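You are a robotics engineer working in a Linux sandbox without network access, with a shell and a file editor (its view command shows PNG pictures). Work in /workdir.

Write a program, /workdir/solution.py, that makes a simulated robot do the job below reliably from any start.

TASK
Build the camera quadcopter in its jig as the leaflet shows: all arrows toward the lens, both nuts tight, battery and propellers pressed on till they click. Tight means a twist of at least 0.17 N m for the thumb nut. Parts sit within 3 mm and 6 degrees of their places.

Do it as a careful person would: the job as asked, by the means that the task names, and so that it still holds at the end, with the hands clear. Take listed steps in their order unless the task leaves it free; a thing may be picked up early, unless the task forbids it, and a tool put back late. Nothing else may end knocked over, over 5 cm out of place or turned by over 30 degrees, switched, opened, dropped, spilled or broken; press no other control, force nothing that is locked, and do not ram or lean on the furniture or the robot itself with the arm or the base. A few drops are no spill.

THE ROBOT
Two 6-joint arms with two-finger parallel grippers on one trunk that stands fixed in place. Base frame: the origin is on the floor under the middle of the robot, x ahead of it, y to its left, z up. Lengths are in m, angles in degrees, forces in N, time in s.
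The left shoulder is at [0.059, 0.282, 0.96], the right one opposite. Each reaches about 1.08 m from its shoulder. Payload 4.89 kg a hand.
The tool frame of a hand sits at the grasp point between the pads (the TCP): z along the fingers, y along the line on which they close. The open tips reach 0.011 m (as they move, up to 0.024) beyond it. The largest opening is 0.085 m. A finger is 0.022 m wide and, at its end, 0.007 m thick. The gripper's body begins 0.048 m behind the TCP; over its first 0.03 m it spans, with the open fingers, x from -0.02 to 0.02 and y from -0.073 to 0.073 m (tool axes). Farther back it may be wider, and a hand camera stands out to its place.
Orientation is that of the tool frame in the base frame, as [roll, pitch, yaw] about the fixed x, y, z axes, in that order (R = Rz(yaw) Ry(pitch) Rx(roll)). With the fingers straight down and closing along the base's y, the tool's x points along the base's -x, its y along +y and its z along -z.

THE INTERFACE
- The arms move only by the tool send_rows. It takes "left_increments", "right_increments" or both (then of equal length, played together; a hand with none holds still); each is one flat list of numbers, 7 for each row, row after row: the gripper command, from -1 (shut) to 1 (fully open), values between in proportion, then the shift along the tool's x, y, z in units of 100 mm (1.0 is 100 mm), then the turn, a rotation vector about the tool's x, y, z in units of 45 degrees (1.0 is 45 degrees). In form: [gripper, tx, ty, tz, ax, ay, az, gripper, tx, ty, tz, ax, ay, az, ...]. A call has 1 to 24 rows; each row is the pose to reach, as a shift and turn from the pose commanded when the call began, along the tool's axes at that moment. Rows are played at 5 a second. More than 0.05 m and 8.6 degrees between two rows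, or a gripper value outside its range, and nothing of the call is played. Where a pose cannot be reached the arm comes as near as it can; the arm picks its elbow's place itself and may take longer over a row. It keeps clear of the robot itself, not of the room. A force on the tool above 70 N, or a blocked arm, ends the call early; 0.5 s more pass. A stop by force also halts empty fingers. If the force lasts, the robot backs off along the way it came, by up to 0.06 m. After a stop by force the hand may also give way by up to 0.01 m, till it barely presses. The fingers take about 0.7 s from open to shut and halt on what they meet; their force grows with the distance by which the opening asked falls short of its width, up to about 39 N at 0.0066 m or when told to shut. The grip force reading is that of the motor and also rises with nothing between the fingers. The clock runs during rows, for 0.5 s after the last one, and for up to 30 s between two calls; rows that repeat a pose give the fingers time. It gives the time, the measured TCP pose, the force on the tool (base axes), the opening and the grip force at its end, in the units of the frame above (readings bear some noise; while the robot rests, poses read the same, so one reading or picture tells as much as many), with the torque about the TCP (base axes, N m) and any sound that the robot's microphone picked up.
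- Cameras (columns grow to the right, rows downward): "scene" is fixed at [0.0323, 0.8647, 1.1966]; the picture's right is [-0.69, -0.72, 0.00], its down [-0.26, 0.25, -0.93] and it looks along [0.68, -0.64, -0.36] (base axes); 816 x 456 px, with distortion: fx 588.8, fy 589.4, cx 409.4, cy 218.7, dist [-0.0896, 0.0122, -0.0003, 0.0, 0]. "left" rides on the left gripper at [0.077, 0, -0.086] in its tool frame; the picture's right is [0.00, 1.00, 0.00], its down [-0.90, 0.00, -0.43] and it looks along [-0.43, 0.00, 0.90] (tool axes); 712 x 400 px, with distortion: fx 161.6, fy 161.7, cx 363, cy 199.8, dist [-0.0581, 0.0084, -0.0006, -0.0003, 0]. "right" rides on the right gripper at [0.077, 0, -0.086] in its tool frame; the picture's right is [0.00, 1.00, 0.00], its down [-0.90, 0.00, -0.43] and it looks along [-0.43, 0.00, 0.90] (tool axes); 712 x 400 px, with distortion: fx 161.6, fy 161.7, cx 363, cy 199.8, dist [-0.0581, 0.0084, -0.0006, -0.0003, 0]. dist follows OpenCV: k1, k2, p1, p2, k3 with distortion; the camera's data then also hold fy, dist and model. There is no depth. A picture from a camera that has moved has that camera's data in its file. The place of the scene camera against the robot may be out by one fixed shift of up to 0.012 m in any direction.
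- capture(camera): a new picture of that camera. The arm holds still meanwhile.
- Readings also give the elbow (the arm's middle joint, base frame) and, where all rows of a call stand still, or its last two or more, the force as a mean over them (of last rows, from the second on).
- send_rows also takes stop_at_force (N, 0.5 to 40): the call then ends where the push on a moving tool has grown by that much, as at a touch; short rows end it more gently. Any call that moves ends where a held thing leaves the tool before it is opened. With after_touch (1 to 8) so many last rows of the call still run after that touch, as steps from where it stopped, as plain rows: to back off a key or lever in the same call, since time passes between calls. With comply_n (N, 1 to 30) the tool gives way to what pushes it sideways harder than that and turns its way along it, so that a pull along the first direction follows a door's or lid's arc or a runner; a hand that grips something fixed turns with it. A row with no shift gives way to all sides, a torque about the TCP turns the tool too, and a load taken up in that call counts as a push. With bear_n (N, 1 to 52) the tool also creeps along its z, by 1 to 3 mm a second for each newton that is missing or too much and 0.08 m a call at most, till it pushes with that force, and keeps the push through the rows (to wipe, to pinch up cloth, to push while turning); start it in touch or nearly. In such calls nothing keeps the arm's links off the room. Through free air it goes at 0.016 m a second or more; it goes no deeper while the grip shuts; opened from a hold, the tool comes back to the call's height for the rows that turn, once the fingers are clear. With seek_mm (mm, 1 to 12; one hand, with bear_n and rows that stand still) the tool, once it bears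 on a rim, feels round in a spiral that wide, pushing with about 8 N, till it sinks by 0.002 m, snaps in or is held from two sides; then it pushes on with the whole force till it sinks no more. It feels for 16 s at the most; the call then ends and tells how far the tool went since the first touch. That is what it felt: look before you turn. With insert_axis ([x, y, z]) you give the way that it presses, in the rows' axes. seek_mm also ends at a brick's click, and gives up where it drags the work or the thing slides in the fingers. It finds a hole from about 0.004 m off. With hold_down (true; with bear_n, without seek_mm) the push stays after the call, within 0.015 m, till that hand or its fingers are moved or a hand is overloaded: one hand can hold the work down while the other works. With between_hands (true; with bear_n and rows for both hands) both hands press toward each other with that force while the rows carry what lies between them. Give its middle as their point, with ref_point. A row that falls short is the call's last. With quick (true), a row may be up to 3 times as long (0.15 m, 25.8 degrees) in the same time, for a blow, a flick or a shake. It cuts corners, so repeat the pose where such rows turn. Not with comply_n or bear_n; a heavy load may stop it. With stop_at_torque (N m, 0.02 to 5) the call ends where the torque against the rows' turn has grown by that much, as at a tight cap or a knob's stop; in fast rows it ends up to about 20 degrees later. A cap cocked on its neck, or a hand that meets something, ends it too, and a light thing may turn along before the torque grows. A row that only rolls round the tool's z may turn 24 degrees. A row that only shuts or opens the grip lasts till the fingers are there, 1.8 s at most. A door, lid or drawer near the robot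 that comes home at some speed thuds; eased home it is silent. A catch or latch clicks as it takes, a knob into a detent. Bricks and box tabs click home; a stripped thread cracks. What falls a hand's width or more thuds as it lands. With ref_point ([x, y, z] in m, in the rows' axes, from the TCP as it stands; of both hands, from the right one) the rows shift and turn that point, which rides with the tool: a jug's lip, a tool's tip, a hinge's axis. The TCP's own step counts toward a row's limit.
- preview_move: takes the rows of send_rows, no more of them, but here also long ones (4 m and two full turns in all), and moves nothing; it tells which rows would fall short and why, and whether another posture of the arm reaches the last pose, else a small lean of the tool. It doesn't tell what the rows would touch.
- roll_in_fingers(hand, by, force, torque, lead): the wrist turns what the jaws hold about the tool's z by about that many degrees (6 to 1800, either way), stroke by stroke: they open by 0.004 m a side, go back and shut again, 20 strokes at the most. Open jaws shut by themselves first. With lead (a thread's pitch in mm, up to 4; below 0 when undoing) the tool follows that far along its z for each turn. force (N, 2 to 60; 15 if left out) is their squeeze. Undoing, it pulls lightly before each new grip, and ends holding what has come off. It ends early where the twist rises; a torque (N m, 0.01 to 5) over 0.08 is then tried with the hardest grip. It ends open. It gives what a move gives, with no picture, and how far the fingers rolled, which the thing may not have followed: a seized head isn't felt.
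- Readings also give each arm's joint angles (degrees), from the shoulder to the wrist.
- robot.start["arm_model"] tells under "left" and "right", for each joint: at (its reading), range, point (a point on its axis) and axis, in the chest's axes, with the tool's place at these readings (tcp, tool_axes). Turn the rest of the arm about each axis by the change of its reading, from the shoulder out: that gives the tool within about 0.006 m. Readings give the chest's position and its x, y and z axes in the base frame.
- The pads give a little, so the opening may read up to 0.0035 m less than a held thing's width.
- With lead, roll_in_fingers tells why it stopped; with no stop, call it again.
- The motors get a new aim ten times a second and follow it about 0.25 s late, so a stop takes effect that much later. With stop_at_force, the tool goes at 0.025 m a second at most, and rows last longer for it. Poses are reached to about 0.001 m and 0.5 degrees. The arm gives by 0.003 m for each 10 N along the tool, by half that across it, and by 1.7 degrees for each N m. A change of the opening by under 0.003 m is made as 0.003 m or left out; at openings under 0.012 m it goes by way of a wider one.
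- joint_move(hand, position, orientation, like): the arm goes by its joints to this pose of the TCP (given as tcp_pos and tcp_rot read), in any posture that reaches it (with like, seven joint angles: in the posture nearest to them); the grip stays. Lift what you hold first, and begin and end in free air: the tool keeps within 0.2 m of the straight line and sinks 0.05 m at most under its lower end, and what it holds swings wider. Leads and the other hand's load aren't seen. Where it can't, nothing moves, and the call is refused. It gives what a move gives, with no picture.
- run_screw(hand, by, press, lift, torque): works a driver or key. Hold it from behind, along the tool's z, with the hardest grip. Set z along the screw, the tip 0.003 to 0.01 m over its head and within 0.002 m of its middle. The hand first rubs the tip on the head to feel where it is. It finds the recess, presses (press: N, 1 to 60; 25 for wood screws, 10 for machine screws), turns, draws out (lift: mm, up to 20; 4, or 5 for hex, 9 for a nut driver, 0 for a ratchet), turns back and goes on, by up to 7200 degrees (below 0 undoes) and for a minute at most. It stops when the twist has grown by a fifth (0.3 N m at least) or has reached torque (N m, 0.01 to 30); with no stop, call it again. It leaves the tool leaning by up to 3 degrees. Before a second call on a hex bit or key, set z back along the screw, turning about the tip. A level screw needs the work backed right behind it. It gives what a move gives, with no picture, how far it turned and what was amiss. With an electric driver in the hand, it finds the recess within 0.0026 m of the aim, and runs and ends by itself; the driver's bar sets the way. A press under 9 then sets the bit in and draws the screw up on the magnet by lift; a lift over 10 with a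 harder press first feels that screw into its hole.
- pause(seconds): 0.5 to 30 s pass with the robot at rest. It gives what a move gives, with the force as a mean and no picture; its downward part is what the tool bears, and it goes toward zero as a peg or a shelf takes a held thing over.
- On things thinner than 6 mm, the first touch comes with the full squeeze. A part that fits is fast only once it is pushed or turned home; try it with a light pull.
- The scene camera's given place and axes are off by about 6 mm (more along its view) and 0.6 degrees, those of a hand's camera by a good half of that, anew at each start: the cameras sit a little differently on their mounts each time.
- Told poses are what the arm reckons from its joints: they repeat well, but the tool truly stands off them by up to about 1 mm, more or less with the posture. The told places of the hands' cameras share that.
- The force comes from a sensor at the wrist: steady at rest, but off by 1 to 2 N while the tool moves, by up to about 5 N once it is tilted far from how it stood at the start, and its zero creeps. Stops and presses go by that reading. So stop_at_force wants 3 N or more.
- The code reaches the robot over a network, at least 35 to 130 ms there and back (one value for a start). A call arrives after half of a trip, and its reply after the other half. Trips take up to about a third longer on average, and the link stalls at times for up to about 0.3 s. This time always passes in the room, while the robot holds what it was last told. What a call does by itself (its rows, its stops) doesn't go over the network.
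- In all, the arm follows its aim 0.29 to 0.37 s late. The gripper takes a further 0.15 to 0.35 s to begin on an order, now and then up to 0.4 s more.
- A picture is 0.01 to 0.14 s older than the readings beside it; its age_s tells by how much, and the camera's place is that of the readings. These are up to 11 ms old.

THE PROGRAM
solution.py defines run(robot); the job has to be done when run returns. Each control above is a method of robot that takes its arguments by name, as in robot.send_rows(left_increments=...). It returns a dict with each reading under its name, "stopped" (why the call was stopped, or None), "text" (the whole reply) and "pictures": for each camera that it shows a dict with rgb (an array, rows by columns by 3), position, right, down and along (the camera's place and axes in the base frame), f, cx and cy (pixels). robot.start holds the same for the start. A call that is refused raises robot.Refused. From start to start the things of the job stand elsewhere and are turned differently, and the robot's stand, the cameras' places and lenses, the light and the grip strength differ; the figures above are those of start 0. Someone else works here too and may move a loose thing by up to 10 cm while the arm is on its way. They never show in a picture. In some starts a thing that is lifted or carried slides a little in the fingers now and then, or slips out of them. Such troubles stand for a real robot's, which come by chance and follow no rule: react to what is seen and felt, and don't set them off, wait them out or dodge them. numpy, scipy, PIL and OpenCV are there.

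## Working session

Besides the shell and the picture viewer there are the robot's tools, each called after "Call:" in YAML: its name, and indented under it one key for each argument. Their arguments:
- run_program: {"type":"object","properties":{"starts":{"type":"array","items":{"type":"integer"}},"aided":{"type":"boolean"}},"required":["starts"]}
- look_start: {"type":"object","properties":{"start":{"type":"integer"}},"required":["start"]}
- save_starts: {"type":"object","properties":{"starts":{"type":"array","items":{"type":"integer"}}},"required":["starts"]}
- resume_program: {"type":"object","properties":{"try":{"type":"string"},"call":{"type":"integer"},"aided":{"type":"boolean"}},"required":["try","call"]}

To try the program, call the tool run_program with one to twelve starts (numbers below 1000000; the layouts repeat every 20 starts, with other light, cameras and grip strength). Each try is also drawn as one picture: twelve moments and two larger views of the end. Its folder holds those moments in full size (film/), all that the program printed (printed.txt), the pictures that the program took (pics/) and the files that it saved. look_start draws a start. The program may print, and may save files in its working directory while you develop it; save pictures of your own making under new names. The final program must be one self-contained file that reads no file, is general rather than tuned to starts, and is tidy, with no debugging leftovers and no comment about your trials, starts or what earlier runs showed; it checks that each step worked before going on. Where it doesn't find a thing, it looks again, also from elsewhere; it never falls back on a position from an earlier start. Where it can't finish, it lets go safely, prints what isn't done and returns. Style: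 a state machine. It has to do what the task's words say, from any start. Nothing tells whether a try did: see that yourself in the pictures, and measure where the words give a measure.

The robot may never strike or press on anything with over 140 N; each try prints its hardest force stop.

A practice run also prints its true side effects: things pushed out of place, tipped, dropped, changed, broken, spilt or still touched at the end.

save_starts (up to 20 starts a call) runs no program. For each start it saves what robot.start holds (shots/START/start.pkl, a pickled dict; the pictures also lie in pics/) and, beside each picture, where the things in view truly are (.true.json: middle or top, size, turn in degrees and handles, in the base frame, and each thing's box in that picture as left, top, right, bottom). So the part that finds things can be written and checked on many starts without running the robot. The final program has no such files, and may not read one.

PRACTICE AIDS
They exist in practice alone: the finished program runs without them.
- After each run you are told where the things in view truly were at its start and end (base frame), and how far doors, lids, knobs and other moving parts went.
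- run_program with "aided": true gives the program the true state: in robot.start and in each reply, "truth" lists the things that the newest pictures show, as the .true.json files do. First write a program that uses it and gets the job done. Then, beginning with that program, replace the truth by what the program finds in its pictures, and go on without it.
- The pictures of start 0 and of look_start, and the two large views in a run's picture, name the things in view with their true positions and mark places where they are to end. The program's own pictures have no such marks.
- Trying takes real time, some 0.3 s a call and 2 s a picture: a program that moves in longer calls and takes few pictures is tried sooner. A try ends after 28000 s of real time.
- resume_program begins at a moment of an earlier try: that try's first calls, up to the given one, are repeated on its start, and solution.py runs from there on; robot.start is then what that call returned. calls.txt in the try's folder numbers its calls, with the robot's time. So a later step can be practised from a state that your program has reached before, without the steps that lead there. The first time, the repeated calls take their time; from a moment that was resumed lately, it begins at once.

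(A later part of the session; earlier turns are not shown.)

```bash
cd /workdir; cat dev/src/c_models.py dev/src/e_search.py
```

```text
from c_hand_shape import *  # DEV


# ---------------------------------------------------------------- the kit (mm; +x toward the lens, +z up)

CORNERS = [(1, 1), (-1, 1), (-1, -1), (1, -1)]
STUD, MOTOR = 44, 110


def pin(x, y, radius, low, high):
    return prism(circle(x, y, radius)[::6], low, high, "metal", edges="")


def jig_model():
    solids = [prism(oblong(-100, 100, -100, 100, 12.4), 0, 6, "grey", step=6),
              prism(oblong(-60, 84, -32.5, 32.5), 6, 14, "grey", edges=""),
              prism(oblong(-56, 80, -28.3, 28.3, 5), 14, 18, "dark", edges="t", step=3),
              *arrow(58.2, 65.6, 74, 2.55, 7.1, 18)]
    for side in (-1, 1):
        solids += [prism(oblong(x0, x1, 28.5 * side, 32.5 * side), 14, 21, "grey", edges="")
                   for x0, x1 in ((51, 79), (-60, -48))]
        solids += [prism(oblong(12 + 68.3 * side, 12 + 72.3 * side, -21, 21), 14, 21, "grey", edges=""),
                   pin(STUD * side, 0, 3, 18, 72)]
    for i, j in CORNERS:
        solids.append(prism(circle(77.78 * i, 77.78 * j, 14), 6, 18, "white", step=2))
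        solids += [pin(r * i * 0.7071, r * j * 0.7071, 2.3, 18, 27.5) for r in (20, 36)]
    return Model(solids)


def arm_model():
    return Model([prism(oblong(13.3, 100, -7.9, 7.9, 1.5), 0, 10.3, "dark", bevel=0.4),
                  prism(circle(MOTOR, 0, 15.5), 0, 10.3, "dark", bevel=0.4),
                  prism(circle(MOTOR, 0, 14.7), 10.3, 27.5, "dark", edges="tw"),
                  prism(oblong(52.4, 59.6, -8.45, 8.45), 9.7, 11.1, "white", edges="t", step=1),
                  mark(circle(20, 0, 2.55), 10.3, "hole"), mark(circle(36, 0, 2.55), 10.3, "hole"),
                  pin(MOTOR, 0, 13, 27.5, 29), pin(MOTOR, 0, 5, 29, 31), pin(MOTOR, 0, 2.5, 31, 44)])


def clamp_model():
    walls = [oblong(53, 79.1, 10.7, 13.3), oblong(53, 79.1, -13.3, -10.7),
             oblong(53, 55.6, -13.3, 13.3), oblong(76.5, 79.1, -13.3, 13.3)]
    return Model([prism(oblong(-56, 80, -28.1, 28.1, 6.5), 0, 3, "grey", "metal", edges="t", step=2),
                  *[mark(circle(STUD * side, 0, 3.15), 3, "hole") for side in (-1, 1)],
                  *[prism(wall, 3, 11.2, "blue", bevel=0.5) for wall in walls],
                  *[pin(15.25 * i, 15.25 * j, 1.65, 3, 24) for i, j in CORNERS]])


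def board_model(colour):
    return Model([prism(oblong(-20.1, 20.1, -20.1, 20.1, 3.5), 0, 9.3, colour, bevel=0.3),
                  *[mark(circle(15.25 * i, 15.25 * j, 1.85), 9.3, "hole") for i, j in CORNERS],
                  *arrow(-3.9, 3.7, 12.7, 2.8, 7.7, 9.3)])


def camera_model():
    lens = frame(turn(Y, 90), (0, 0, 13.7 * MM))
    return Model([prism(oblong(-9.75, 9.75, -9.8, 9.8, 1.2), 0, 22, "dark", bevel=1, step=1),
                  mark([(-2.9, -7), (2.7, -5.6), (2.7, 4.4), (0.5, 6.7), (-2.9, 6.7)], 22, "white"),
                  prism(circle(0, 0, 5), 9.75, 13.8, "dark", place=lens, edges="w"),
                  prism(circle(0, 0, 6.5), 13.8, 20.1, "dark", place=lens, bevel=0.5, step=1),
                  mark(circle(0, 0, 6.2), 20.1, "grey", place=lens), mark(circle(0, 0, 3.9), 20.14, "dark", place=lens)])


def sleeve_model():
    return Model([prism(circle(0, 0, 6.35), 0, 26.3, "yellow", bevel=0.3, step=1),
                  mark(circle(0, 0, 3.15), 26.3, "hole"), mark(circle(0, 0, 3.15), 0, "hole", facing=-1)])


def nut_model():
    return Model([prism(circle(0, 0, 12), 4, 14, "red", bevel=0.3, step=1), prism(circle(0, 0, 7), 0, 4, "red", edges="bw", step=1),
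                  mark(circle(0, 0, 3.1), 14, "hole"), mark(circle(0, 0, 3.1), 0, "hole", facing=-1)])


def deck_model():
    solids = [prism(oblong(-56, 73.6, -18.2, 18.2, 6), 0, 3.2, "dark", step=2, bevel=0.3),
              *arrow(59.1, 64.4, 71.1, 2.1, 6, 3.2)]
    for side in (-1, 1):
        solids += [mark(circle(STUD * side, 0, 3.2), 3.2, "hole"),
                   prism(oblong(-17.6, 17.6, 15.2 * side, 18.3 * side), 3.2, 11.2, "blue", bevel=0.7),
                   prism(oblong(29.5 * side, 32.6 * side, -10.8, 10.8), 3.2, 7, "blue", bevel=0.7)]
    return Model(solids)


def battery_model():
    lettering = [mark(oblong(-22, 22, 12, 18), 14.6, "dark", edges=False, place=frame(turn(Z, yaw) @ turn(X, 90))) for yaw in (0, 180)]
    return Model([prism(oblong(-24.5, 24.5, -14.6, 14.6), 0, 22.7, "yellow", bevel=1), *lettering,
                  *[prism(oblong(24.5 * side, 28.2 * side, -14.6, 14.6), 0, 22.7, "dark", bevel=1) for side in (-1, 1)]])


def propeller_model(colour, hand):
    # Along a blade: the radius, then how far aside and how high its leading and its trailing edge lie.
    stations = [(6.5, 3.3, 6.7, -2.6, 3.3), (12, 4.9, 7.1, -3.9, 3.2), (18, 7.2, 7.6, -5.8, 2.8), (25, 8.2, 7.6, -6.9, 2.5),
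                (33, 7.6, 7.2, -6.5, 3), (41, 6.2, 6.4, -5.4, 3.7), (47, 4.4, 5.9, -4.1, 4.3), (51.3, 1, 5, -1, 5)]
    solids = [prism(circle(0, 0, 7), 0, 13, colour, step=1),
              mark(circle(0, 0, 2.55), 13, "hole"), mark(circle(0, 0, 2.55), 0, "hole", facing=-1)]
    for side in (-1, 1):
        chords = np.array([[(r * side, y1 * side * hand, z1), (r * side, y2 * side * hand, z2)]
                           for r, y1, z1, y2, z2 in stations])
        for inner, outer in itertools.pairwise(chords):
            piece = lump([point + lift * Z for point in (*inner, *outer) for lift in (-0.3, 0.3)], colour)
            piece.rims = np.array([np.r_[(a + (b - a) * share) * MM, unit(b - a), np.zeros(6)]
                                   for a, b in zip(inner, outer) for share in (1 / 6, 1 / 2, 5 / 6)])
            solids.append(piece)
    return Model(solids)


def rails(colour, edges):
    return [prism(oblong(x - 4.7, x + 4.7, -70, 70), 4, 13, colour, edges=edges) for x in (-40, 30)]


def tray_model(length, width, height, fittings):
    return Model([prism(oblong(-length, length, -width, width), 0, height, "pink", step=5, bevel=0.5), *fittings])


RAILS = Model(rails("white", "t"))
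JIG = jig_model()
LEAFLET = Model([lump([(x, y, z) for y in (-216, 216) for x, z in ((5, 0), (-115, 272), (-175, 272), (-200, 0))], "white")])
UNSEEN = Model([lump([(x, y, z) for y in (-300, 300) for x, z in ((-140, 0), (-210, 272), (-440, 272), (-440, 0))], "white")])


class Kind:
    """One sort of thing: how many there are, and which turns leave it, or only its outline, as it was."""

    def __init__(self, name, model, count=1, period=360, square=False, reversible=False):
        self.name, self.model, self.count, self.period = name, model, count, period
        self.spins = range(0, 360, period or 20)
        self.lookalikes = [frame(turn(Z, yaw)) for yaw in range(0, 360, 90 if square else 360)]
        self.ends = [np.eye(4)] + [frame(turn(X, 180), 2 * model.centre)] * reversible
        self.twins = [end @ frame(turn(Z, yaw)) for end in self.ends for yaw in self.spins]


class Thing:
    """A model at a pose."""

    def __init__(self, model, pose, kind=None):
        self.model, self.pose, self.kind = model, pose, kind
        self.quality, self.doubtful, self.placed = 1.0, False, (None, None)

    @property
    def centre(self):
        return apply(self.pose, self.model.centre)

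    @property
    def skin(self):
        if self.placed[0] is not self.pose:
            self.placed = self.pose, apply(self.pose, self.model.skin)
        return self.placed[1]

    def gap(self, points):
        return self.model.gap(apply(inverse(self.pose), points))


REST = Kind("plate rest", tray_model(74, 74, 4, rails("pink", "")), period=90)
TRAYS = [Kind("propeller board", tray_model(114, 33.7, 8, [pin(x, 0, 2.5, 8, 15) for x in (-84, -28, 28, 84)]), period=180), REST,
         Kind("hardware board", tray_model(44.7, 44.7, 8, [pin(28 * i, 28 * j, 2.5, 8, 15) for i, j in CORNERS]), period=90)]
ARM = Kind("motor arm", arm_model(), 4)
CLAMP = Kind("clamp plate", clamp_model())
DECK = Kind("top deck", deck_model())
BATTERY = Kind("battery", battery_model(), period=180)
SPEED = Kind("speed controller", board_model("red"), square=True)
FLIGHT = Kind("flight controller", board_model("purple"), square=True)
GREEN = Kind("green propeller", propeller_model("green", 1), 2, 180)
ORANGE = Kind("orange propeller", propeller_model("orange", -1), 2, 180)
NUT = Kind("thumb nut", nut_model(), 2, 0)
SLEEVE = Kind("spacer sleeve", sleeve_model(), 2, 0, reversible=True)
LENS = Kind("flight camera", camera_model(), square=True)
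PARTS = [ARM, CLAMP, DECK, BATTERY, SPEED, FLIGHT, GREEN, ORANGE, NUT, SLEEVE, LENS]
from c_models import *  # DEV
from d_edges import *  # DEV


# ---------------------------------------------------------------- finding things on the table

SURE, PLAUSIBLE, DOUBTFUL, FAINT = 0.55, 0.42, 0.3, 0.25


class Plan:
    """Maps, as from straight above, of how likely each colour is at some height over the table."""

    def __init__(self, views, centre, half, step=2.5 * MM):
        self.views, self.step, self.level = views, step, centre[2]
        self.grid = plan_grid(centre, half, step)
        self.shape = self.grid.shape[:2]
        self.layers = {}

    def sightings(self, millimetres):
        """For each view: the cells it sees at this height, their tints, and how well it sees them."""
        for view in self.views:
            drop = view.eye[2] - self.level - millimetres * MM
            aside = (self.grid[..., 0] - view.eye[0]) ** 2 + (self.grid[..., 1] - view.eye[1]) ** 2
            cells = np.flatnonzero(aside < (1.7 * drop) ** 2)
            pixels = view.project(self.grid.reshape(-1, 3)[cells] + millimetres * MM * Z)
            seen = view.open(pixels)
            cells = cells[seen]
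            yield cells, view.tint_at(pixels[seen]), (1 + aside.ravel()[cells] / drop ** 2) ** -4 / drop

    def layer(self, colour, millimetres):
        if millimetres not in self.layers:
            totals, weights = np.zeros((len(CHANCES), np.prod(self.shape)), np.float32), np.full(np.prod(self.shape), 1e-3)
            for cells, tints, weight in self.sightings(millimetres):
                weights[cells] += weight
                for total, chance in zip(totals, CHANCES.values()):
                    total[cells] += np.sqrt(chance[tints].clip(0)) * weight
            self.layers[millimetres] = {name: np.square(total / weights).astype(np.float16) for name, total in zip(CHANCES, totals)}
        return self.layers[millimetres]["laden" if colour == "pink" else colour].reshape(self.shape).astype(np.float32)

    def tabletop(self):
        """The hull of the largest patch that has the table's colour."""
        patches = ndimage.label(ndimage.binary_opening(self.layer("table", 0) > 0.6, iterations=2))[0]
        return ConvexHull(self.grid[patches == 1 + np.bincount(patches.ravel())[1:].argmax()][:, :2])

    def clues(self, kind, known, rim):
        """A few spots, apart from the known things and from one another, that show most of a kind's colours."""
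        seen = sum(len(points) * np.max([self.layer(colour, height) for height in (0, 6, 12, 18)], axis=0)
                   for colour, points in kind.model.patches.items() if colour not in ("hole", "metal"))
        taken = cKDTree(np.vstack([thing.skin for thing in known])[:, :2]).query(self.grid[..., :2], distance_upper_bound=7 * MM)[0] < 1
        seen = ndimage.gaussian_filter(seen * ~taken * (inset(rim, self.grid) > 5 * MM), kind.model.radius / 3 / self.step)
        spots = []
        for _ in range(4):
            spots.append(self.grid.reshape(-1, 3)[seen.argmax()])
            seen[np.linalg.norm(self.grid - spots[-1], axis=2) < 0.1] = 0
        return spots

    def peaks(self, kind, lift, count):
        """The poses at which a kind, upright and lift millimetres over the table, matches best."""
        pose, layers = stencil(kind.model, self.step)
        size, turns = len(layers[0][2]), int(np.radians(kind.period) * kind.model.radius / (2 * self.step))
        best, best_yaw = np.zeros(self.shape, np.float32), np.zeros(self.shape)
        for yaw in np.linspace(0, kind.period, max(1, turns), endpoint=False):
            spin = cv2.getRotationMatrix2D((size // 2, size // 2), -yaw, 1)
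            match = sum(cv2.filter2D(self.layer(colour, 6 * round((height + lift) / 6)), -1,
                                     cv2.warpAffine(mask, spin, (size, size)), borderType=cv2.BORDER_CONSTANT)
                        for colour, height, mask in layers)
            better = match > best
            best[better], best_yaw[better] = match[better], yaw
        tops = np.argwhere((best == ndimage.maximum_filter(best, 5)) & (best > 0.12))
        tops = sorted(map(tuple, tops), key=lambda cell: -best[cell])[:count]
        return [frame(turn(Z, best_yaw[cell]), self.grid[cell] + lift * MM * Z) @ pose for cell in tops]


def plan_grid(centre, half, step):
    """A grid of level points: rows run along y, columns along x."""
    xs, ys = (np.arange(-np.ceil(h / step), np.ceil(h / step) + 1) * step for h in np.ones(2) * half)
    return np.stack([*np.meshgrid(xs, ys), np.zeros((len(ys), len(xs)))], -1) + centre


def lying(model, rotation):
    """The pose of a model turned so, centred over the origin and standing on z = 0."""
    corners = model.vertices @ rotation.T
    return frame(rotation, np.r_[-(rotation @ model.centre)[:2], -corners[:, 2].min()])


@functools.lru_cache(maxsize=None)
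def stencil(model, step):
    """The model's look from above: for each colour its height and a mask that favours it and shuns its rim."""
    pose = lying(model, np.eye(3))
    grid = plan_grid(np.zeros(3), model.radius + 8 * MM, step)
    fine = cv2.resize(grid, None, fx=3, fy=3)
    eye = 5 * Z
    depth, which, face = model.cast(apply(inverse(pose), eye), unit(fine - eye).reshape(-1, 3) @ pose[:3, :3])
    colours = model.colours(which, face).reshape(fine.shape[:2])
    layers = []
    for colour in set(colours.ravel()) - {""}:
        patch = colours == colour
        away = ndimage.distance_transform_edt(~patch) * step / 3
        rim = (away > 1.5 * MM) & (away < 6 * MM)
        mask = cv2.resize((patch / patch.sum() - 0.7 * rim / rim.sum()).astype(np.float32), grid.shape[:2], interpolation=cv2.INTER_AREA)
        layers.append((colour, (eye[2] - np.median(depth[patch.ravel()])) / MM, 9 * mask, np.sqrt(patch.sum())))
    layers = [layer for layer in layers if layer[3] > 0.2 * max(other[3] for other in layers)]
    total = sum(layer[3] for layer in layers)
    return pose, [(colour, height, mask * np.float32(share / total)) for colour, height, mask, share in layers]


def best_views(views, point, count):
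    """The views that show a point best."""
    shown = [view for view in views if view.open(view.project(point)) and view.inside(view.project(point), 15)]
    return sorted(shown, key=lambda view: np.linalg.norm((view.eye - point) * [1.3, 1.3, 1]))[:count]


def quality(outlines):
    """How well a fitted model agrees with the pictures, in its edges and in its colours."""
    alike = sum(o.trust @ o.likeness(o.pixels - 1.5 * o.normal, o.pixels + 1.5 * o.normal) for o in outlines)
    return float(np.sqrt(support(outlines, 0.9) * alike / (sum(o.trust.sum() for o in outlines) + 5)))


def inset(rim, points):
    """How far inside a convex outline, given by its sides' equations, the points lie."""
    return -(points[..., :2] @ rim[:, :2].T + rim[:, 2]).max(-1)


def neighbours(thing, others):
    return [other for other in others if other is not thing
            and np.linalg.norm(other.centre - thing.centre) < other.model.radius + thing.model.radius + 0.03]


def screens_near(thing, others):
    """Those of the others that may stand between a camera and the thing, as (model, pose) pairs."""
    return [(other.model, other.pose) for other in neighbours(thing, others)]


def overlap(thing, others):
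    """The share of a thing that lies inside any of the others."""
    core = apply(thing.pose, thing.model.core)
    gaps = [other.gap(core) for other in neighbours(thing, others)]
    return float(np.mean(np.min(gaps, axis=0) < 0)) if gaps else 0.0


def fits_in(thing, others, table):
    """Whether a thing could lie there: neither sunk into the table nor in the place of another."""
    return thing.skin[:, 2].min() > table - 6 * MM and overlap(thing, others) < 0.15


def levelled(model, pose, table):
    """The nearest pose in which a model stands upright on the table, if that is near."""
    level = frame(align(pose[:3, 2], Z) @ pose[:3, :3])
    level = shifted(level, apply(pose, model.centre) - apply(level, model.centre))
    level[2, 3] = table
    return [level] * int(np.abs(apply(pose, model.vertices) - apply(level, model.vertices)).max() < 4 * MM)


def hover(thing, others, table):
    """How far a thing is from resting on the table or on any of the others; below zero if it is sunk into them."""
    return min([thing.skin[:, 2].min() - table] + [other.gap(thing.skin).min() for other in neighbours(thing, others)])


def grounded(thing, others, table):
    """The thing, set onto what lies under it if it was fitted a little too high or too low."""
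    gap = hover(thing, others, table)
    if abs(gap) < 3 * MM and abs(thing.skin[:, 2].min() - table) > 0.1 * MM:
        thing.pose = shifted(thing.pose, -gap * Z)
    return thing


def refine(thing, views, others, table, reaches=(9, 7, 5, 3, 2), stride=2):
    """Fit a thing to the views; one that stands level on the table is held to that."""
    model, screens, guess = thing.model, screens_near(thing, others), thing.pose
    pose, outlines = fit(model, guess, views, reaches, (10 * MM, 15), screens, stride)
    thing.pose, thing.quality = min((pose @ end for end in thing.kind.ends), key=tilt), quality(outlines)
    propped = any(other.gap(thing.skin).min() < 1.5 * MM for other in neighbours(thing, others))
    trials = ([(level, reaches[-2:], 0.88 if propped else 0.7) for level in levelled(model, thing.pose, table)]
              or [(level, reaches, 1.0) for level in levelled(model, guess, table)])
    for level, reaches, share in trials:
        pose, outlines = fit(model, level, views, reaches, ((0.01, 0.01, 1e-5), (0.01, 0.01, 15)), screens, stride)
        if quality(outlines) > share * thing.quality:
            thing.pose, thing.quality = pose, quality(outlines)
    return thing


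def seeds(kind, plan, known, rim):
    """Poses at which a kind might stand, the likeliest first: on the table, then higher up."""
    for lift in (0, 7, 14):
        poses = plan.peaks(kind, lift, 60)
        centres = np.reshape([apply(pose, kind.model.centre) for pose in poses], (-1, 3))
        free = np.min([other.gap(centres) for other in known], axis=0) > (kind not in TRAYS) * 2.5 * MM
        yield from list(itertools.compress(poses, free & (inset(rim, centres) > 3 * MM)))[:kind.count + (3 if lift else 8)]


def search(kind, wanted, plan, known, rim):
    """The best matches for a kind in the plan, wanted at the most, that take no known thing's place."""
    found = []
    for seed in seeds(kind, plan, known, rim):
        centre = apply(seed, kind.model.centre)
        if any(thing.quality > SURE and np.linalg.norm((thing.centre - centre)[:2]) < 12 * MM for thing in found):
            continue
        views = best_views(plan.views, centre, 5)
        tried = [grounded(refine(Thing(kind.model, seed @ lookalike, kind), views, known, plan.level), known, plan.level)
                 for lookalike in kind.lookalikes if views]
        ranked = found + [thing for thing in tried if thing.quality > DOUBTFUL and fits_in(thing, known, plan.level)]
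        found = []
        for thing in sorted(ranked, key=lambda thing: -thing.quality):
            if overlap(thing, found) < 0.1 and all(np.linalg.norm(other.centre - thing.centre) > 11 * MM for other in found):
                found.append(thing)
        if sum(thing.quality > SURE for thing in found) >= wanted:
            break
    return found[:wanted]
```

```bash
cd /workdir; cat dev/src/j_look.py; cat /tmp/v8.py
```

```text
from i_plan import *  # DEV


# ---------------------------------------------------------------- looking round

SLIDING = (np.array([1, 0.3, 2]) * MM, (0.2, 3, 0.3))


def facing(direction):
    """Fingers down, with the camera looking along this direction."""
    return turn(Z, np.degrees(np.arctan2(direction[1], direction[0]))) @ DOWN


def upright(tool):
    """The nearest rotation to the tool's with the fingers no more than 20 degrees from straight down."""
    lean = 180 - tilt(tool)
    return tool[:3, :3] if lean < 20 else turn(np.cross(tool[:3, 2], -Z), lean - 20) @ tool[:3, :3]


class Lookout:
    """Takes pictures with the hands' cameras and keeps the world up to date with them."""

    def __init__(self, world, planner):
        self.world, self.planner = world, planner

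    def find_jig(self):
        for ahead, lean in ((0.65, 12), (0.75, 20), (0.55, 5)):
            views = []
            for hand in sorted(self.world.hands, key=lambda hand: hand.pose[1, 3] * hand.outward):
                hand.move(frame(turn(Y, -lean) @ DOWN, (ahead, 0.19 * hand.outward, 1.02)), pace=2)
                views.append(hand.look())
            pose, match = find_jig(views)
            if match > 0.45:
                self.world.jig, self.world.fixtures = Thing(JIG, pose), [Thing(UNSEEN, pose)]
                return True
        return False

    def circle_jig(self, hand):
        """Views of the jig from several sides."""
        centre, views = self.world.jig.pose[:3, 3], []
        radial = unit((centre - hand.base) * [1, 1, 0])
        for yaw, short, height, lean in ((-80, 0.05, 0.17, 0), (0, 0.15, 0.15, 25), (0, 0.04, 0.19, 0),
                                         (70, 0.1, 0.17, 15), (140, 0.03, 0.16, 0)):
            ahead = turn(Z, yaw * hand.outward) @ radial
            views += self.world.observe(hand, centre, centre - short * ahead + height * Z,
                                        turn(np.cross(ahead, Z), lean) @ facing(ahead), 0.07)
        return views

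    def sweep(self, hand, shift=0.0):
        """Views of the hand's half of the table: one past the leaflet to its far edge, the others from above."""
        spots = [self.world.jig.pose[:3, 3] + (ahead + shift / 2, (aside + shift) * hand.outward, 0)
                 for row, aside in enumerate((0.44, 0.27, 0.09)) for ahead in (0.15, -0.01, -0.17)[::-1 if row % 2 else 1]]
        views = self.world.observe(hand, spots[0] + 0.3 * X, spots[0] + 0.22 * Z, facing(X))
        for spot in spots:
            views += self.world.observe(hand, spot, spot + 0.2 * Z, facing(X), 0.06)
        return views

    def touch_table(self, hand, views):
        """The table's height, felt at a bare spot near the jig."""
        world = self.world
        plan = Plan(views, world.jig.pose[:3, 3], (0.22, 0.4), 5 * MM)
        spots = plan.grid[ndimage.distance_transform_edt(np.pad(plan.layer("table", 0) > 0.6, 1))[1:-1, 1:-1] * plan.step > 0.034]
        spots = spots[np.argsort(np.linalg.norm(spots - world.jig.pose[:3, 3] + 0.1 * X, axis=1))]
        for spot in spots[::10][:4]:
            hand.opening = 22 * MM
            tool = frame(facing(spot - hand.base), spot + tip_reach(hand.opening) * Z)
            if hand.reaches(shifted(tool, 0.07 * Z)):
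                world.travel(hand, shifted(tool, 0.05 * Z))
                touched = (hand.feel(shifted(tool, 4 * MM * Z), -Z, 5 * MM, 4)
                           or hand.feel(shifted(tool, -5 * MM * Z), -Z, 0.5 * MM, 3))
                note("touch", hand.side, (hand.pose[:3, 3] - tool[:3, 3]) / MM, hand.force, hand.width / MM)  # DEV
                height = hand.pose[2, 3] - tip_reach(hand.width)
                hand.move(shifted(tool, 0.05 * Z))
                if touched and abs(height - world.table) < 3 * MM:
                    return height
        return world.table

    def calibrate(self, hand, first):
        """Learn how the hand's camera sits. Gives the views taken, which cover the hand's half of the table."""
        world, agreed = self.world, self.world.jig.pose
        close = self.circle_jig(hand)
        world.jig.pose, hand.mount, match = calibrate(close, agreed, hand.mount, 10 * MM)
        note("calibrated", hand.side, world.jig.pose[:3, 3] / MM, mmdeg(difference(hand.mount, np.eye(4))), match)  # DEV
        if match < 0.35:
            world.jig.pose, hand.mount = agreed, np.eye(4)
            raise Setback(f"the {hand.side} camera does not show the jig as it should")
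        views = close + self.sweep(hand)
        felt = shifted(world.jig.pose, (self.touch_table(hand, views) - world.table) * Z)
        felt, hand.mount, match = calibrate(close, felt, hand.mount, 0.003 * MM)
        note("felt", hand.side, felt[:3, 3] / MM, mmdeg(difference(hand.mount, np.eye(4))), match)  # DEV
        world.jig.pose = frame(turn(Z, heading(felt)), felt[:3, 3]) if first else agreed
        hand.bias = world.jig.pose[:3, 3] - felt[:3, 3]
        hand.pose = shifted(hand.pose, hand.bias)
        for view in views:
            view.tool, view.screens = shifted(view.tool, hand.bias), [(model, shifted(pose, hand.bias)) for model, pose in view.screens]
            view.remount(hand.mount)
        return views

    def map_table(self, views):
        """Find the table's rim, the leaflet, the wall and the trays."""
        world = self.world
        plan = Plan(views, apply(world.jig.pose, (-0.12, 0, 0)), (0.38, 0.63), 5 * MM)
        tabletop = plan.tabletop()
        pose, match = find_leaflet(views, world.jig.pose)
        world.fixtures = [Thing(LEAFLET, pose)] if match > 0.35 else world.fixtures
        world.rim, world.wall = tabletop.equations, max(tabletop.max_bound[0], world.cloud(world.fixtures)[:, 0].max())
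        for kind in TRAYS:
            world.fixtures += search(kind, 1, plan, world.things(), world.rim)
        for rest in (tray for tray in world.fixtures if tray.kind is REST):
            showing = best_views(views, rest.centre, 6)
            rest.pose = max((rest.pose @ frame(turn(Z, yaw)) for yaw in SQUARE),
                            key=lambda pose: support([Outline(view, RAILS, pose).measure(2) for view in showing], 1.2))

    def missing(self, kind):
        return kind.count - sum(thing.kind is kind for thing in self.world.things())

    def seats(self, kind):
        """Poses at which a part of this kind would stand on a seat that is due, or be caught on its guides."""
        return [shifted(step.place(self.world), share * step.entry * Z)
                for step in self.planner.due() if step.kind is kind for share in (0, 0.4, 0.75)]

    def nearest_hand(self, point):
        return min(self.world.hands, key=lambda hand: np.linalg.norm(hand.base - point) + 0.1 * np.linalg.norm(hand.pose[:3, 3] - point))

    def scan_table(self, views, undisturbed=False):
        """Find the missing parts in views of the whole table; for those that don't stand upright, follow up their colours."""
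        world = self.world
        plan = Plan(views, apply(world.jig.pose, (-0.09, 0, 0)), (0.33, 0.6))
        for kind in filter(self.missing, PARTS):
            for thing in search(kind, self.missing(kind), plan, world.things(), world.rim):
                thing.doubtful = not undisturbed or tilt(thing.pose) > ASKEW
                world.loose += [thing] * (thing.quality > PLAUSIBLE)
        for kind in filter(self.missing, PARTS):
            spots = plan.clues(kind, [thing for thing in world.things() if thing.kind not in TRAYS], world.rim)
            spots.insert(len(spots) * undisturbed, world.jig.pose[:3, 3])
            for spot in spots:
                if self.missing(kind):
                    self.look_round(self.nearest_hand(spot), spot)

    def find_parts(self, views, centre, half):
        """Add to the world those missing parts that the views show round a point: first the upright, then the others."""
        world, plan, hints = self.world, Plan(views, centre, half), {}
        for kind in filter(self.missing, PARTS):
            found = search(kind, self.missing(kind), plan, world.things(), world.rim)
            hints[kind] = [thing.pose for thing in found] + self.seats(kind)
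            for thing in found:
                thing.doubtful = True
                world.loose += [thing] * (thing.quality > SURE)
        for kind in PARTS:
            for _ in range(self.missing(kind)):
                thing = Rummage(kind, views, world.things(), centre, half, world.rim).best(hints[kind])
                if not thing:
                    break
                thing.doubtful = True
                world.loose.append(thing)

    def close_views(self, hand, part, like, count, height=0.125):
        views, size = [], min(part.model.radius, 0.04)
        for ahead, aside in ((0.015, 0.03), (0.04, -0.03), (-0.005, -0.01), (0.02, -0.11), (0.02, 0.11))[:count]:
            eye = part.centre + like @ (ahead, aside, 0) + height * Z
            views += self.world.observe(hand, part.centre, eye, like, size, 0.14)
        return views

    def examine(self, part):
        """Look at a part from several sides to learn which way up it lies. It is forgotten if it isn't there."""
        world, part.doubtful = self.world, False
        hand = self.nearest_hand(part.centre)
        views = self.close_views(hand, part, facing(part.centre - hand.base), 5, 0.14)
        if len(views) > 1:
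            centre, half = np.r_[part.centre[:2], world.table], 1.5 * part.model.radius + 0.03
            found = Rummage(part.kind, views, world.things(part), centre, half, world.rim).best([part.pose] + self.seats(part.kind))
            if found:
                part.pose, part.quality = found.pose, found.quality
                note("examined", part.kind.name, part.centre / MM, tilt(part.pose), part.quality, len(views))  # DEV
                show(views, part.model, part.pose, screens_near(part, world.things()))  # DEV
                if part.kind is BATTERY:
                    self.read_print(hand, part)
            else:
                world.loose.remove(part)
                self.look_round(hand, part.centre)

    def read_print(self, hand, battery):
        """Tell the battery's top from its bottom, which looks much the same: the bold print on its sides lies nearer the top."""
        world, bolder = self.world, 0.0
        for side in (side for side in (-1, 1) if side * battery.pose[2, 1] > -0.4):
            lines = apply(battery.pose, np.array([[(x, 14.6 * side, z) for x in range(-22, 23)] for z in (18, 15.5, 7.2, 4.7)]) * MM)
            eye = battery.centre + 0.18 * unit(side * battery.pose[:3, 1] * [1, 1, 0] + 1.1 * Z)
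            for view in world.observe(hand, battery.centre, eye, facing(battery.centre - hand.base), 0.03, 0.08):
                shown = ~view.hidden(lines.reshape(-1, 3), screens_near(battery, world.things())).reshape(4, -1).any(0)
                if shown.sum() > 10:
                    light = np.log(sample(view.smooth, view.project(lines))[:, shown, :2].mean(2) / SHADES + 6)
                    upper, lower = np.median(abs(light[:, 4:] + light[:, :-4] - 2 * light[:, 2:-2]).reshape(2, -1), axis=1)
                    bolder += (upper - lower) * shown.mean()
                    note("print", side, shown.sum(), upper, lower)  # DEV
        if bolder < 0:
            battery.pose = battery.pose @ frame(turn(X, 180), 2 * battery.model.centre)

    def remeasure(self, part, views):
        """Bring a loose part's pose up to date. False if the views don't show it there."""
        world = self.world
        others = world.things(part)
        tried = [refine(Thing(part.model, part.pose @ lookalike, part.kind), views, others, world.table, (7, 5, 3, 2, 1.5), 1)
                 for lookalike in part.kind.lookalikes]
        best = max(tried, key=lambda thing: thing.quality)
        note("remeasure", part.kind.name, len(views), [round(t.quality, 2) for t in tried], mmdeg(difference(best.pose, part.pose)), tilt(best.pose))  # DEV
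        shown = best.quality > np.clip(0.8 * part.quality, DOUBTFUL, PLAUSIBLE) and fits_in(best, [], world.table)
        if shown:
            note("grounded", hover(best, others, world.table) / MM)  # DEV
            part.pose, part.quality = grounded(best, others, world.table).pose, best.quality
        return shown

    def inspect(self, hand, part, like):
        """Measure a loose part and its neighbours from near by. False, and the part forgotten, if it is not there."""
        world = self.world
        views = self.close_views(hand, part, like, 2 if tilt(part.pose) < 1 else 3)
        if not views:
            raise Setback(f"the {hand.side} camera can't get near the {part.kind.name}")
        if not self.remeasure(part, views):
            world.loose.remove(part)
            self.look_round(hand, part.centre)
            return False
        show(views, part.model, part.pose, screens_near(part, world.things()))  # DEV
        for other in world.loose:
            near = other is not part and other.gap(part.centre[None])[0] < 0.045
            if near and len(best_views(views, other.centre, 2)) == 2:
                self.remeasure(other, views)
        return True

    def look_round(self, hand, centre):
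        """Look for missing parts in the surroundings of a point."""
        world, views, centre = self.world, [], np.r_[centre[:2], self.world.table]
        like = facing(centre - hand.base)
        height = 0.24 if np.linalg.norm(centre - world.jig.pose[:3, 3]) < 0.2 else 0.2
        for i, j in CORNERS:
            spot = centre + like @ (0.06 * i, 0.06 * j, 0)
            views += world.observe(hand, spot, spot + height * Z, like, 0.06)
        self.find_parts(views, centre, 0.17)

    def look_everywhere(self, shift):
        """Search the whole table for the parts that are missing, or no longer where they were."""
        world, views = self.world, []
        for hand in world.hands:
            views += self.sweep(hand, shift)
        for part in list(world.loose):
            showing = best_views(views, part.centre, 5)
            if len(showing) > 1 and not self.remeasure(part, showing):
                world.loose.remove(part)
        self.scan_table(views)

    def learn_hold(self, hand, level):
        """See how the part just gripped sits in the fingers, and how it looks there."""
        model, view = hand.load.model, hand.look().balance(self.world.jig.pose)
        spread = (np.array([0.15, 0.3, 0.1]) * MM, (0.1, 0.1, 0.5)) if level else (np.array([0.5, 0.3, 0.5]) * MM, (1, 1.5, 1.5))
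        nominal = hand.hold  # DEV
        hand.hold = fit(model, hand.hold, [view.aboard()], (4, 3, 2, 1.5), spread)[0]
        hand.sight, outlines = fit(model, hand.hold, [view.aboard()], (3, 2, 1.5), SLIDING)
        note("hold", mmdeg(difference(hand.hold @ (m := frame(origin=model.centre)), nominal @ m)), "sight", mmdeg(difference(hand.sight @ m, nominal @ m)), quality(outlines))  # DEV
        show([view], model, view.tool @ hand.hold)  # DEV
        return quality(outlines)

    def watch_hold(self, hand, views):
        """Follow a slide of the held part in the fingers. Gives how far its farthest point has moved."""
        model, aboard = hand.load.model, [view.aboard() for view in views]
        tip = frame(origin=(tip_reach(hand.width) - 4 * MM) * Z)
        slides = [tip @ frame(turn(Y, pitch), drop * MM * Z) @ inverse(tip) for pitch in (0, -12, 12) for drop in (0, 4, 8)]
        fits = [fit(model, slide @ hand.sight, aboard, (4, 3, 2, 1.5), SLIDING) for slide in slides]
        merits = [quality(outlines) * (1 if rank else 1.2) for rank, (_, outlines) in enumerate(fits)]
        sight = fits[np.argmax(merits)][0]
        before, after = (apply(pose, model.vertices) for pose in (hand.sight, sight))
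        pixels = np.linalg.norm(aboard[0].project(after) - aboard[0].project(before), axis=1).mean()
        note("slide", mmdeg(difference(sight @ (m := frame(origin=model.centre)), hand.sight @ m)), "px", pixels, np.array(merits))  # DEV
        show(views[-1:], model, views[-1].tool @ sight)  # DEV
        if pixels < 1:
            return 0.0
        hand.hold, hand.sight = sight @ inverse(hand.sight) @ hand.hold, sight
        return np.linalg.norm(after - before, axis=1).max()

    def views_beside(self, hand, hover):
        """Views of a seat from both sides of a hover over it, past the held part."""
        world, views = self.world, []
        cloud = world.cloud(world.things(hand.load), hover[:3, 3], 0.35)
        for side in sorted((1, -1), key=lambda side: side * hover[:3, 1] @ (hover[:3, 3] - hand.pose[:3, 3])):
            poses = [shifted(hover, unit(hover[:3, 0] * [1, 1, 0]) * -back + hover[:3, 1] * side * aside + rise * Z)
                     for aside, back, rise in itertools.product((0.028, 0.012, 0), (0.035, 0), (0, 0.015, 0.03))]
            pose = next((pose for pose in poses if hand.reaches(pose) and world.clearance(hand, pose, cloud, 6 * MM) > 4 * MM), hover)
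            world.travel(hand, pose, settle=2)
            views.append(hand.look().balance(world.jig.pose))
        return views

    def measure_seat(self, step, views, part, pose):
        """How a step's seat has to be moved to agree with views that also show a part, at a pose for each view."""
        world = self.world
        if step.carrier:
            anchors, model, place = [step.carrier.part], ARM.model, step.carrier.part.pose
        else:
            anchors, place = [world.jig] + [thing for thing in world.seated if thing.kind is not ARM and thing is not part], world.jig.pose
            model = Model([solid.moved(inverse(place) @ thing.pose) for thing in anchors for solid in thing.model.solids])
        screens = screens_near(Thing(model, place), world.things(part, *anchors))
        views = [copy.copy(view) for view in views]
        for view in views:
            view.screens = view.screens + [(part.model, pose(view))]
        seen, outlines = fit(model, place, views, (4, 3, 2, 1.5), (np.array([2, 2, 0.3]) * MM, (0.03, 0.03, 1.5)), screens)
        note("seat", mmdeg(difference(seen @ step.seat, place @ step.seat)), support(outlines))  # DEV
        show(views, model, seen, screens)  # DEV
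        return seen @ inverse(place)

    def measure_fit(self, step, views, part, nominal):
        """Where the views show a step's seat and the part that should lie on it, and how well they show the part."""
        seat = self.measure_seat(step, views, part, lambda view: part.pose) @ nominal
        screens = screens_near(part, self.world.things())
        snug = (0.3 * MM, 0.4)
        trials = [(seat, snug, 1.15), (seat, (3 * MM, 4), 1.0)] + [(seat @ other, snug, 1.07) for other in part.kind.lookalikes[1:]]
        fits = [(*fit(part.model, pose, views, (5, 4, 3, 2, 1.5), spread, screens), favour) for pose, spread, favour in trials]
        pose, outlines, _ = max(fits, key=lambda fitted: fitted[2] * quality(fitted[1]))
        note("verify", mmdeg(difference(pose @ (m := frame(origin=part.model.centre)), seat @ m)), quality(outlines), np.array([quality(f[1]) for f in fits]))  # DEV
        show(views, part.model, pose, screens)  # DEV
        return seat, pose, quality(outlines)

    def measure_swing(self, step, views, part, seat):
        """How far a seat on a motor stands aside of its place in the jig: the arms have play on their pins."""
        place = self.measure_seat(step.carrier, views, part, lambda view: part.pose) @ step.place(self.world)
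        note("swing", (inverse(place) @ seat)[:3, 3] / MM)  # DEV
        return place[:3, 1] * (place[:3, 1] @ (seat[:3, 3] - place[:3, 3]))
import sys; sys.path[:0]=['/workdir/dev']
from t_rum import *
run='044_start206'; R=load(run); ck,jig,fx,se,lo=state(run,219); kind=ARM
V=views(R,range(78,82),jig.pose); known=[jig]+fx+se+lo; c=jig.pose[:3,3]
V2=views(R,[118,119,129],jig.pose)
out=[]
for yaw in (-50,-44,-38):
  for dx in (-.006,0,.006):
    for dy in (-.006,0,.006):
        Rm=turn(Z,yaw)@turn(Y,-8); pose=frame(Rm,np.array([.718+dx,.04+dy,.779])-Rm@kind.model.centre)
        t=refine(Thing(kind.model,pose,kind),V+V2,known,c[2],(9,6,4,3,2,1.5)); out.append((t.quality,t))
out.sort(key=lambda o:-o[0]); t=out[0][1]; pickle.dump(t.pose,open('/tmp/true206.pkl','wb'))
for W in (V,V2):
    r=Rummage(kind,W,known,c,.17,ck['rim']); u=refine(Thing(kind.model,t.pose,kind),W,known,c[2],(3,2,1.5))
    w=r.weigh(u,W); print('q%.2f'%u.quality,u.centre,'tilt %.0f yaw %.0f'%(tilt(u.pose),heading(u.pose)),'c%.0f e%.0f g%.1f'%(w[0]*1e6,w[1],w[2]*1e3),'match',r.match(r.volume,u.pose[None,:3,:3],u.centre[None]))
top=np.array([(110+r*np.cos(a),r*np.sin(a),29) for r in np.arange(6,13,.5) for a in np.linspace(0,6.28,60)])*MM
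sh=np.array([(x,y,10.3) for x in np.r_[22:50,62:90] for y in (-5,-3,3,5)])*MM
def rep(V,pose):
  for v in V:
    for name,P in (('top',top),('shank',sh)):
        if v.hidden(apply(pose,P)).mean()>.1 or not v.inside(v.project(apply(pose,P))).all(): continue
        ti=v.tint_at(v.project(apply(pose,P))); T=np.array(np.unravel_index(ti,TINT_SHAPE)).T*TINT_STEP+TINT_LOW
        print(v.number,name,{k:round(float(c[ti].mean()),2) for k,c in CHANCES.items() if c[ti].mean()>.04 and k not in('laden','hole')},np.percentile(T,[15,50,85],axis=0).T.round(2).tolist())
rep(V+V2,t.pose); print(); rep(V2,se[0].pose)
```

```bash
cd /workdir; sed -n 1,110p dev/src/d_edges.py; grep -n "patches" -A14 dev/src/b_solids.py | head -60; cat dev/t_rum.py | head -60
```

```text
from c_hand_shape import *  # DEV


# ---------------------------------------------------------------- pictures, and edges in them

# Neighbouring edge points err together: all those of a fit count as this many measurements.
INDEPENDENT = 20

# A smoothed picture is kept in whole numbers, this many to a level of the camera's.
SHADES = 256

# For each colour, the mix of red, green and blue that falls on leaving a patch of it.
FADES = {"dark": (-1, -1, -1), "hole": (-1, -1, -1), "white": (1, 1, 1), "green": (-1.5, 2, -0.7),
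         "orange": (1.5, -0.9, -1), "red": (1.2, -1.5, -0.4), "purple": (0.3, -1.5, 1.2), "blue": (-1.6, 0, 1.2),
         "yellow": (0.9, 0.5, -1.9), "pink": (1.2, -1.6, 0.6), "grey": (-1, 0, 1.2)}

# Each colour against the table top's, in logarithms: lightness and its spread; red less green, yellow less blue,
# and their spread along and across the line from the table's colour.
TINTS = {"table": (-0.1, 0.25, 0, 0, 0.045, 0.045), "grey": (-0.05, 0.25, -0.11, -0.22, 0.05, 0.04),
         "dark": (-1.2, 0.35, -0.07, -0.15, 0.11, 0.09), "white": (0.4, 0.15, -0.09, -0.15, 0.05, 0.05),
         "pink": (-0.1, 0.3, 0.2, -0.1, 0.05, 0.05), "blue": (-0.7, 0.4, -0.45, -0.8, 0.2, 0.1),
         "purple": (-0.8, 0.4, 0.25, -0.7, 0.22, 0.11), "red": (-1.0, 0.4, 1.05, 0.53, 0.33, 0.14),
         "orange": (-0.5, 0.4, 0.5, 0.8, 0.25, 0.1), "yellow": (-0.4, 0.4, 0.12, 0.75, 0.25, 0.08),
         "green": (-0.6, 0.45, -0.7, 0.09, 0.22, 0.11)}
TINT_AXES = np.array([(1 / 3, 1 / 3, 1 / 3), (1, -1, 0), (0.5, 0.5, -1)])
TINT_LOW, TINT_STEP, TINT_SHAPE = np.array([-1.6, -1.0, -1.2]), np.array([0.1, 0.025, 0.025]), (24, 100, 100)


def tint_table():
    """For each colour, its chance at each cell of the space of tints."""
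    light, red, yellow = (np.indices(TINT_SHAPE).reshape(3, -1).T * TINT_STEP + TINT_LOW).T
    likelihoods = np.empty((len(TINTS), len(light)), np.float32)
    for row, (level, spread, a, b, along, across) in zip(likelihoods, TINTS.values()):
        cos, sin = unit([a + 1e-9, b])
        distance = (((light - level) / spread) ** 2 + (((red - a) * cos + (yellow - b) * sin) / along) ** 2
                    + (((yellow - b) * cos - (red - a) * sin) / across) ** 2)
        row[:] = (1 + distance / 8) ** -6
    likelihoods /= likelihoods.sum(0) + 0.003
    chances = dict(zip(TINTS, likelihoods))
    grey, dark, white = chances["grey"], chances["dark"], chances["white"]
    return dict(chances, grey=grey + 0.8 * white, dark=dark + 0.25 * grey, white=white + 0.3 * grey,
                yellow=chances["yellow"] + 0.7 * chances["orange"], laden=chances["pink"] + 0.7 * (dark + chances["blue"]),
                hole=1 / (1 + np.exp(4 * (light + 0.8))).astype(np.float32),
                metal=1 - chances["table"] - chances["pink"] - chances["green"])


CHANCES = tint_table()


class View:
    """One picture of a hand's camera, with the camera's pose and lens."""

    def __init__(self, picture, tool, mount):
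        self.rgb = picture["rgb"]  # DEV
        self.smooth = cv2.GaussianBlur(np.asarray(picture["rgb"], np.uint16) * SHADES, (0, 0), 0.6)
        self.tool = tool
        self.focal = np.array([picture["f"], picture.get("fy", picture["f"])])
        self.middle = np.array([picture["cx"], picture["cy"]])
        self.lens = np.asarray(picture.get("dist", np.zeros(5)), float)
        self.size = np.array(self.smooth.shape[1::-1])
        self.screens, self.tints = [], None
        self.remount(mount)

    def remount(self, mount):
        self.mount, self.pose = mount, self.tool @ CAMERA @ mount
        self.eye = self.pose[:3, 3]

    def aboard(self):
        """The same view, in the frame of the tool that took it."""
        view = copy.copy(self)
        view.tool, view.screens = np.eye(4), [(model, inverse(self.tool) @ pose) for model, pose in self.screens[:1]]
        view.remount(self.mount)
        return view

    def project(self, points):
        """Pixels of points in the base frame; far outside the picture for those behind the camera."""
        local = (points - self.eye) @ self.pose[:3, :3]
        depth = np.maximum(local[..., 2], 1e-4)
        x, y = np.clip(local[..., 0] / depth, -4, 4), np.clip(local[..., 1] / depth, -4, 4)
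        k1, k2, p1, p2, k3 = self.lens
        r2 = x * x + y * y
        swell = 1 + r2 * (k1 + r2 * (k2 + r2 * k3))
        return np.stack([x * swell + 2 * p1 * x * y + p2 * (r2 + 2 * x * x),
                         y * swell + 2 * p2 * x * y + p1 * (r2 + 2 * y * y)], -1) * self.focal + self.middle

    def rays(self, pixels):
        matrix = np.array([[self.focal[0], 0, self.middle[0]], [0, self.focal[1], self.middle[1]], [0, 0, 1]])
        flat = cv2.undistortPointsIter(np.asarray(pixels, float).reshape(-1, 1, 2), matrix, self.lens,
                                       None, None, (cv2.TERM_CRITERIA_COUNT, 20, 0))[:, 0]
        return unit(np.c_[flat, np.ones(len(flat))]) @ self.pose[:3, :3].T

    def balance(self, jig):
        """Tell each pixel's tint from the colour of the table round the jig."""
        spots = np.array([(x, y, 0) for x in np.arange(-0.15, 0.22, 0.015) for y in np.arange(-0.55, 0.55, 0.015)])
        spots = apply(jig, spots[np.abs(spots).max(1) > 0.11])
        spots = spots[self.open(self.project(spots))]
        nearest = spots[np.argsort(np.linalg.norm(spots - self.eye, axis=1))[:700]]
        tints = cv2.transform(cv2.log(self.smooth.astype(np.float32) / SHADES + 6), TINT_AXES)
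        samples = sample(tints, self.project(nearest)[None])[0] if len(nearest) > 50 else tints[20:200:9, ::9].reshape(-1, 3)
        alike = np.linalg.norm(samples[:, None, 1:] - samples[::5, 1:], axis=2) < 0.035
        tints -= np.median(samples[alike[:, (alike.sum(0) * np.exp(6 * samples[::5, 2].clip(max=0.2))).argmax()]], axis=0)
        cells = np.clip(np.rint((tints - TINT_LOW) / TINT_STEP), 0, np.array(TINT_SHAPE) - 1).astype(np.int32)
        self.tints = (cells[..., 0] * TINT_SHAPE[1] + cells[..., 1]) * TINT_SHAPE[2] + cells[..., 2]
        return self

    def tint_at(self, pixels):
        column, row = np.moveaxis(np.clip(np.rint(pixels), 0, self.size - 1).astype(int), -1, 0)
        return self.tints[row, column]

    def open(self, pixels):
190:    def patches(self):
191-        """For each colour that the model shows, some points of its surface that have it."""
192-        chance, points, colours = np.random.default_rng(0), [], []
193-        for eye in self.centre + unit(chance.normal(size=(40, 3))):
194-            rays = unit(chance.uniform(self.vertices.min(0), self.vertices.max(0), (400, 3)) - eye)
195-            depth, which, face = self.cast(eye, rays)
196-            points.append(eye + rays[which >= 0] * depth[which >= 0, None])
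197-            colours.append(self.colours(which, face)[which >= 0])
198-        points, colours = np.vstack(points), np.concatenate(colours)
199-        counts = {colour: np.sum(colours == colour) ** 0.7 for colour in sorted(set(colours) - {"metal", "hole"})}
200-        return {colour: chance.choice(points[colours == colour], 1 + int(90 * count / sum(counts.values())))
201-                for colour, count in counts.items()}
202-
203-    @functools.cached_property
204-    def facets(self):
"""t_rum.py RUN CK KINDPREFIX a-b [x y half] : rummage on recorded pictures"""
import sys; sys.path[:0]=['/workdir/dev']
from common import *
from f_jig import *
import d_edges
cv2.setNumThreads(1)
KINDS={k.name:k for k in TRAYS+PARTS}
def state(run,n):
    ck=pickle.load(open(glob.glob(f'/workdir/runs/{run}*/ck{n}.pkl')[0],'rb'))
    un=lambda L:[Thing(KINDS[n].model if n in KINDS else LEAFLET,T,KINDS.get(n)) for n,T,q in L]
    return ck,Thing(JIG,ck['jig']),un(ck['fixtures']),un(ck['seated']),un(ck['loose'])
def views(R,nums,J):
    V=[mkview(R[i],R[i]['mount']).balance(J) for i in nums]
    for v,i in zip(V,nums): v.number=i
    return V
def pics(V,t,known,n=4):
    out=[]
    for v in best_views(V,t.centre,n):
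        im=overlay(v,[Outline(v,t.model,t.pose,screens_near(t,known)).measure(2)],max(2,min(8,.25/t.model.radius))); out.append(im)
    return out+[Image.new('RGB',(9,9))]*(n-len(out))
if __name__=='__main__':
    run,n,name,rng=sys.argv[1:5]; R=load(run); ck,jig,fx,se,lo=state(run,n)
    kind=next(k for k in PARTS if k.name.startswith(name)); a,b=map(int,rng.split('-'))
    V=views(R,range(a,b+1),jig.pose)
    c=np.r_[np.mean([v.eye for v in V],0)[:2],jig.pose[2,3]]; half=.17
    if len(sys.argv)>5: c[:2]=list(map(float,sys.argv[5:7])); half=float(sys.argv[7])
    same=[t for t in lo if t.kind is kind]
    if len(same)==kind.count-sum(t.kind is kind for t in se): lo.remove(min(same,key=lambda t:np.linalg.norm(t.centre-c)))
    known=[jig]+fx+se+lo
    t=time.time(); r=Rummage(kind,V,known,c,half,ck['rim']); t1=time.time(); best=r.best(); print('%.1f %.1f s'%(t1-t,time.time()-t1))
    for m,cr,th in r.tried[:6]: print('%.2f q%.2f c%.0f e%.0f g%.1f'%(m,th.quality,cr[0]*1e6,cr[1],cr[2]*1e3),th.centre,euler(inverse(jig.pose)@th.pose),'tilt %.0f'%tilt(th.pose))
    sheet(sum([pics(V,th,known) for m,cr,th in r.tried[:2]],[]),cols=4,cell=(400,400))
```

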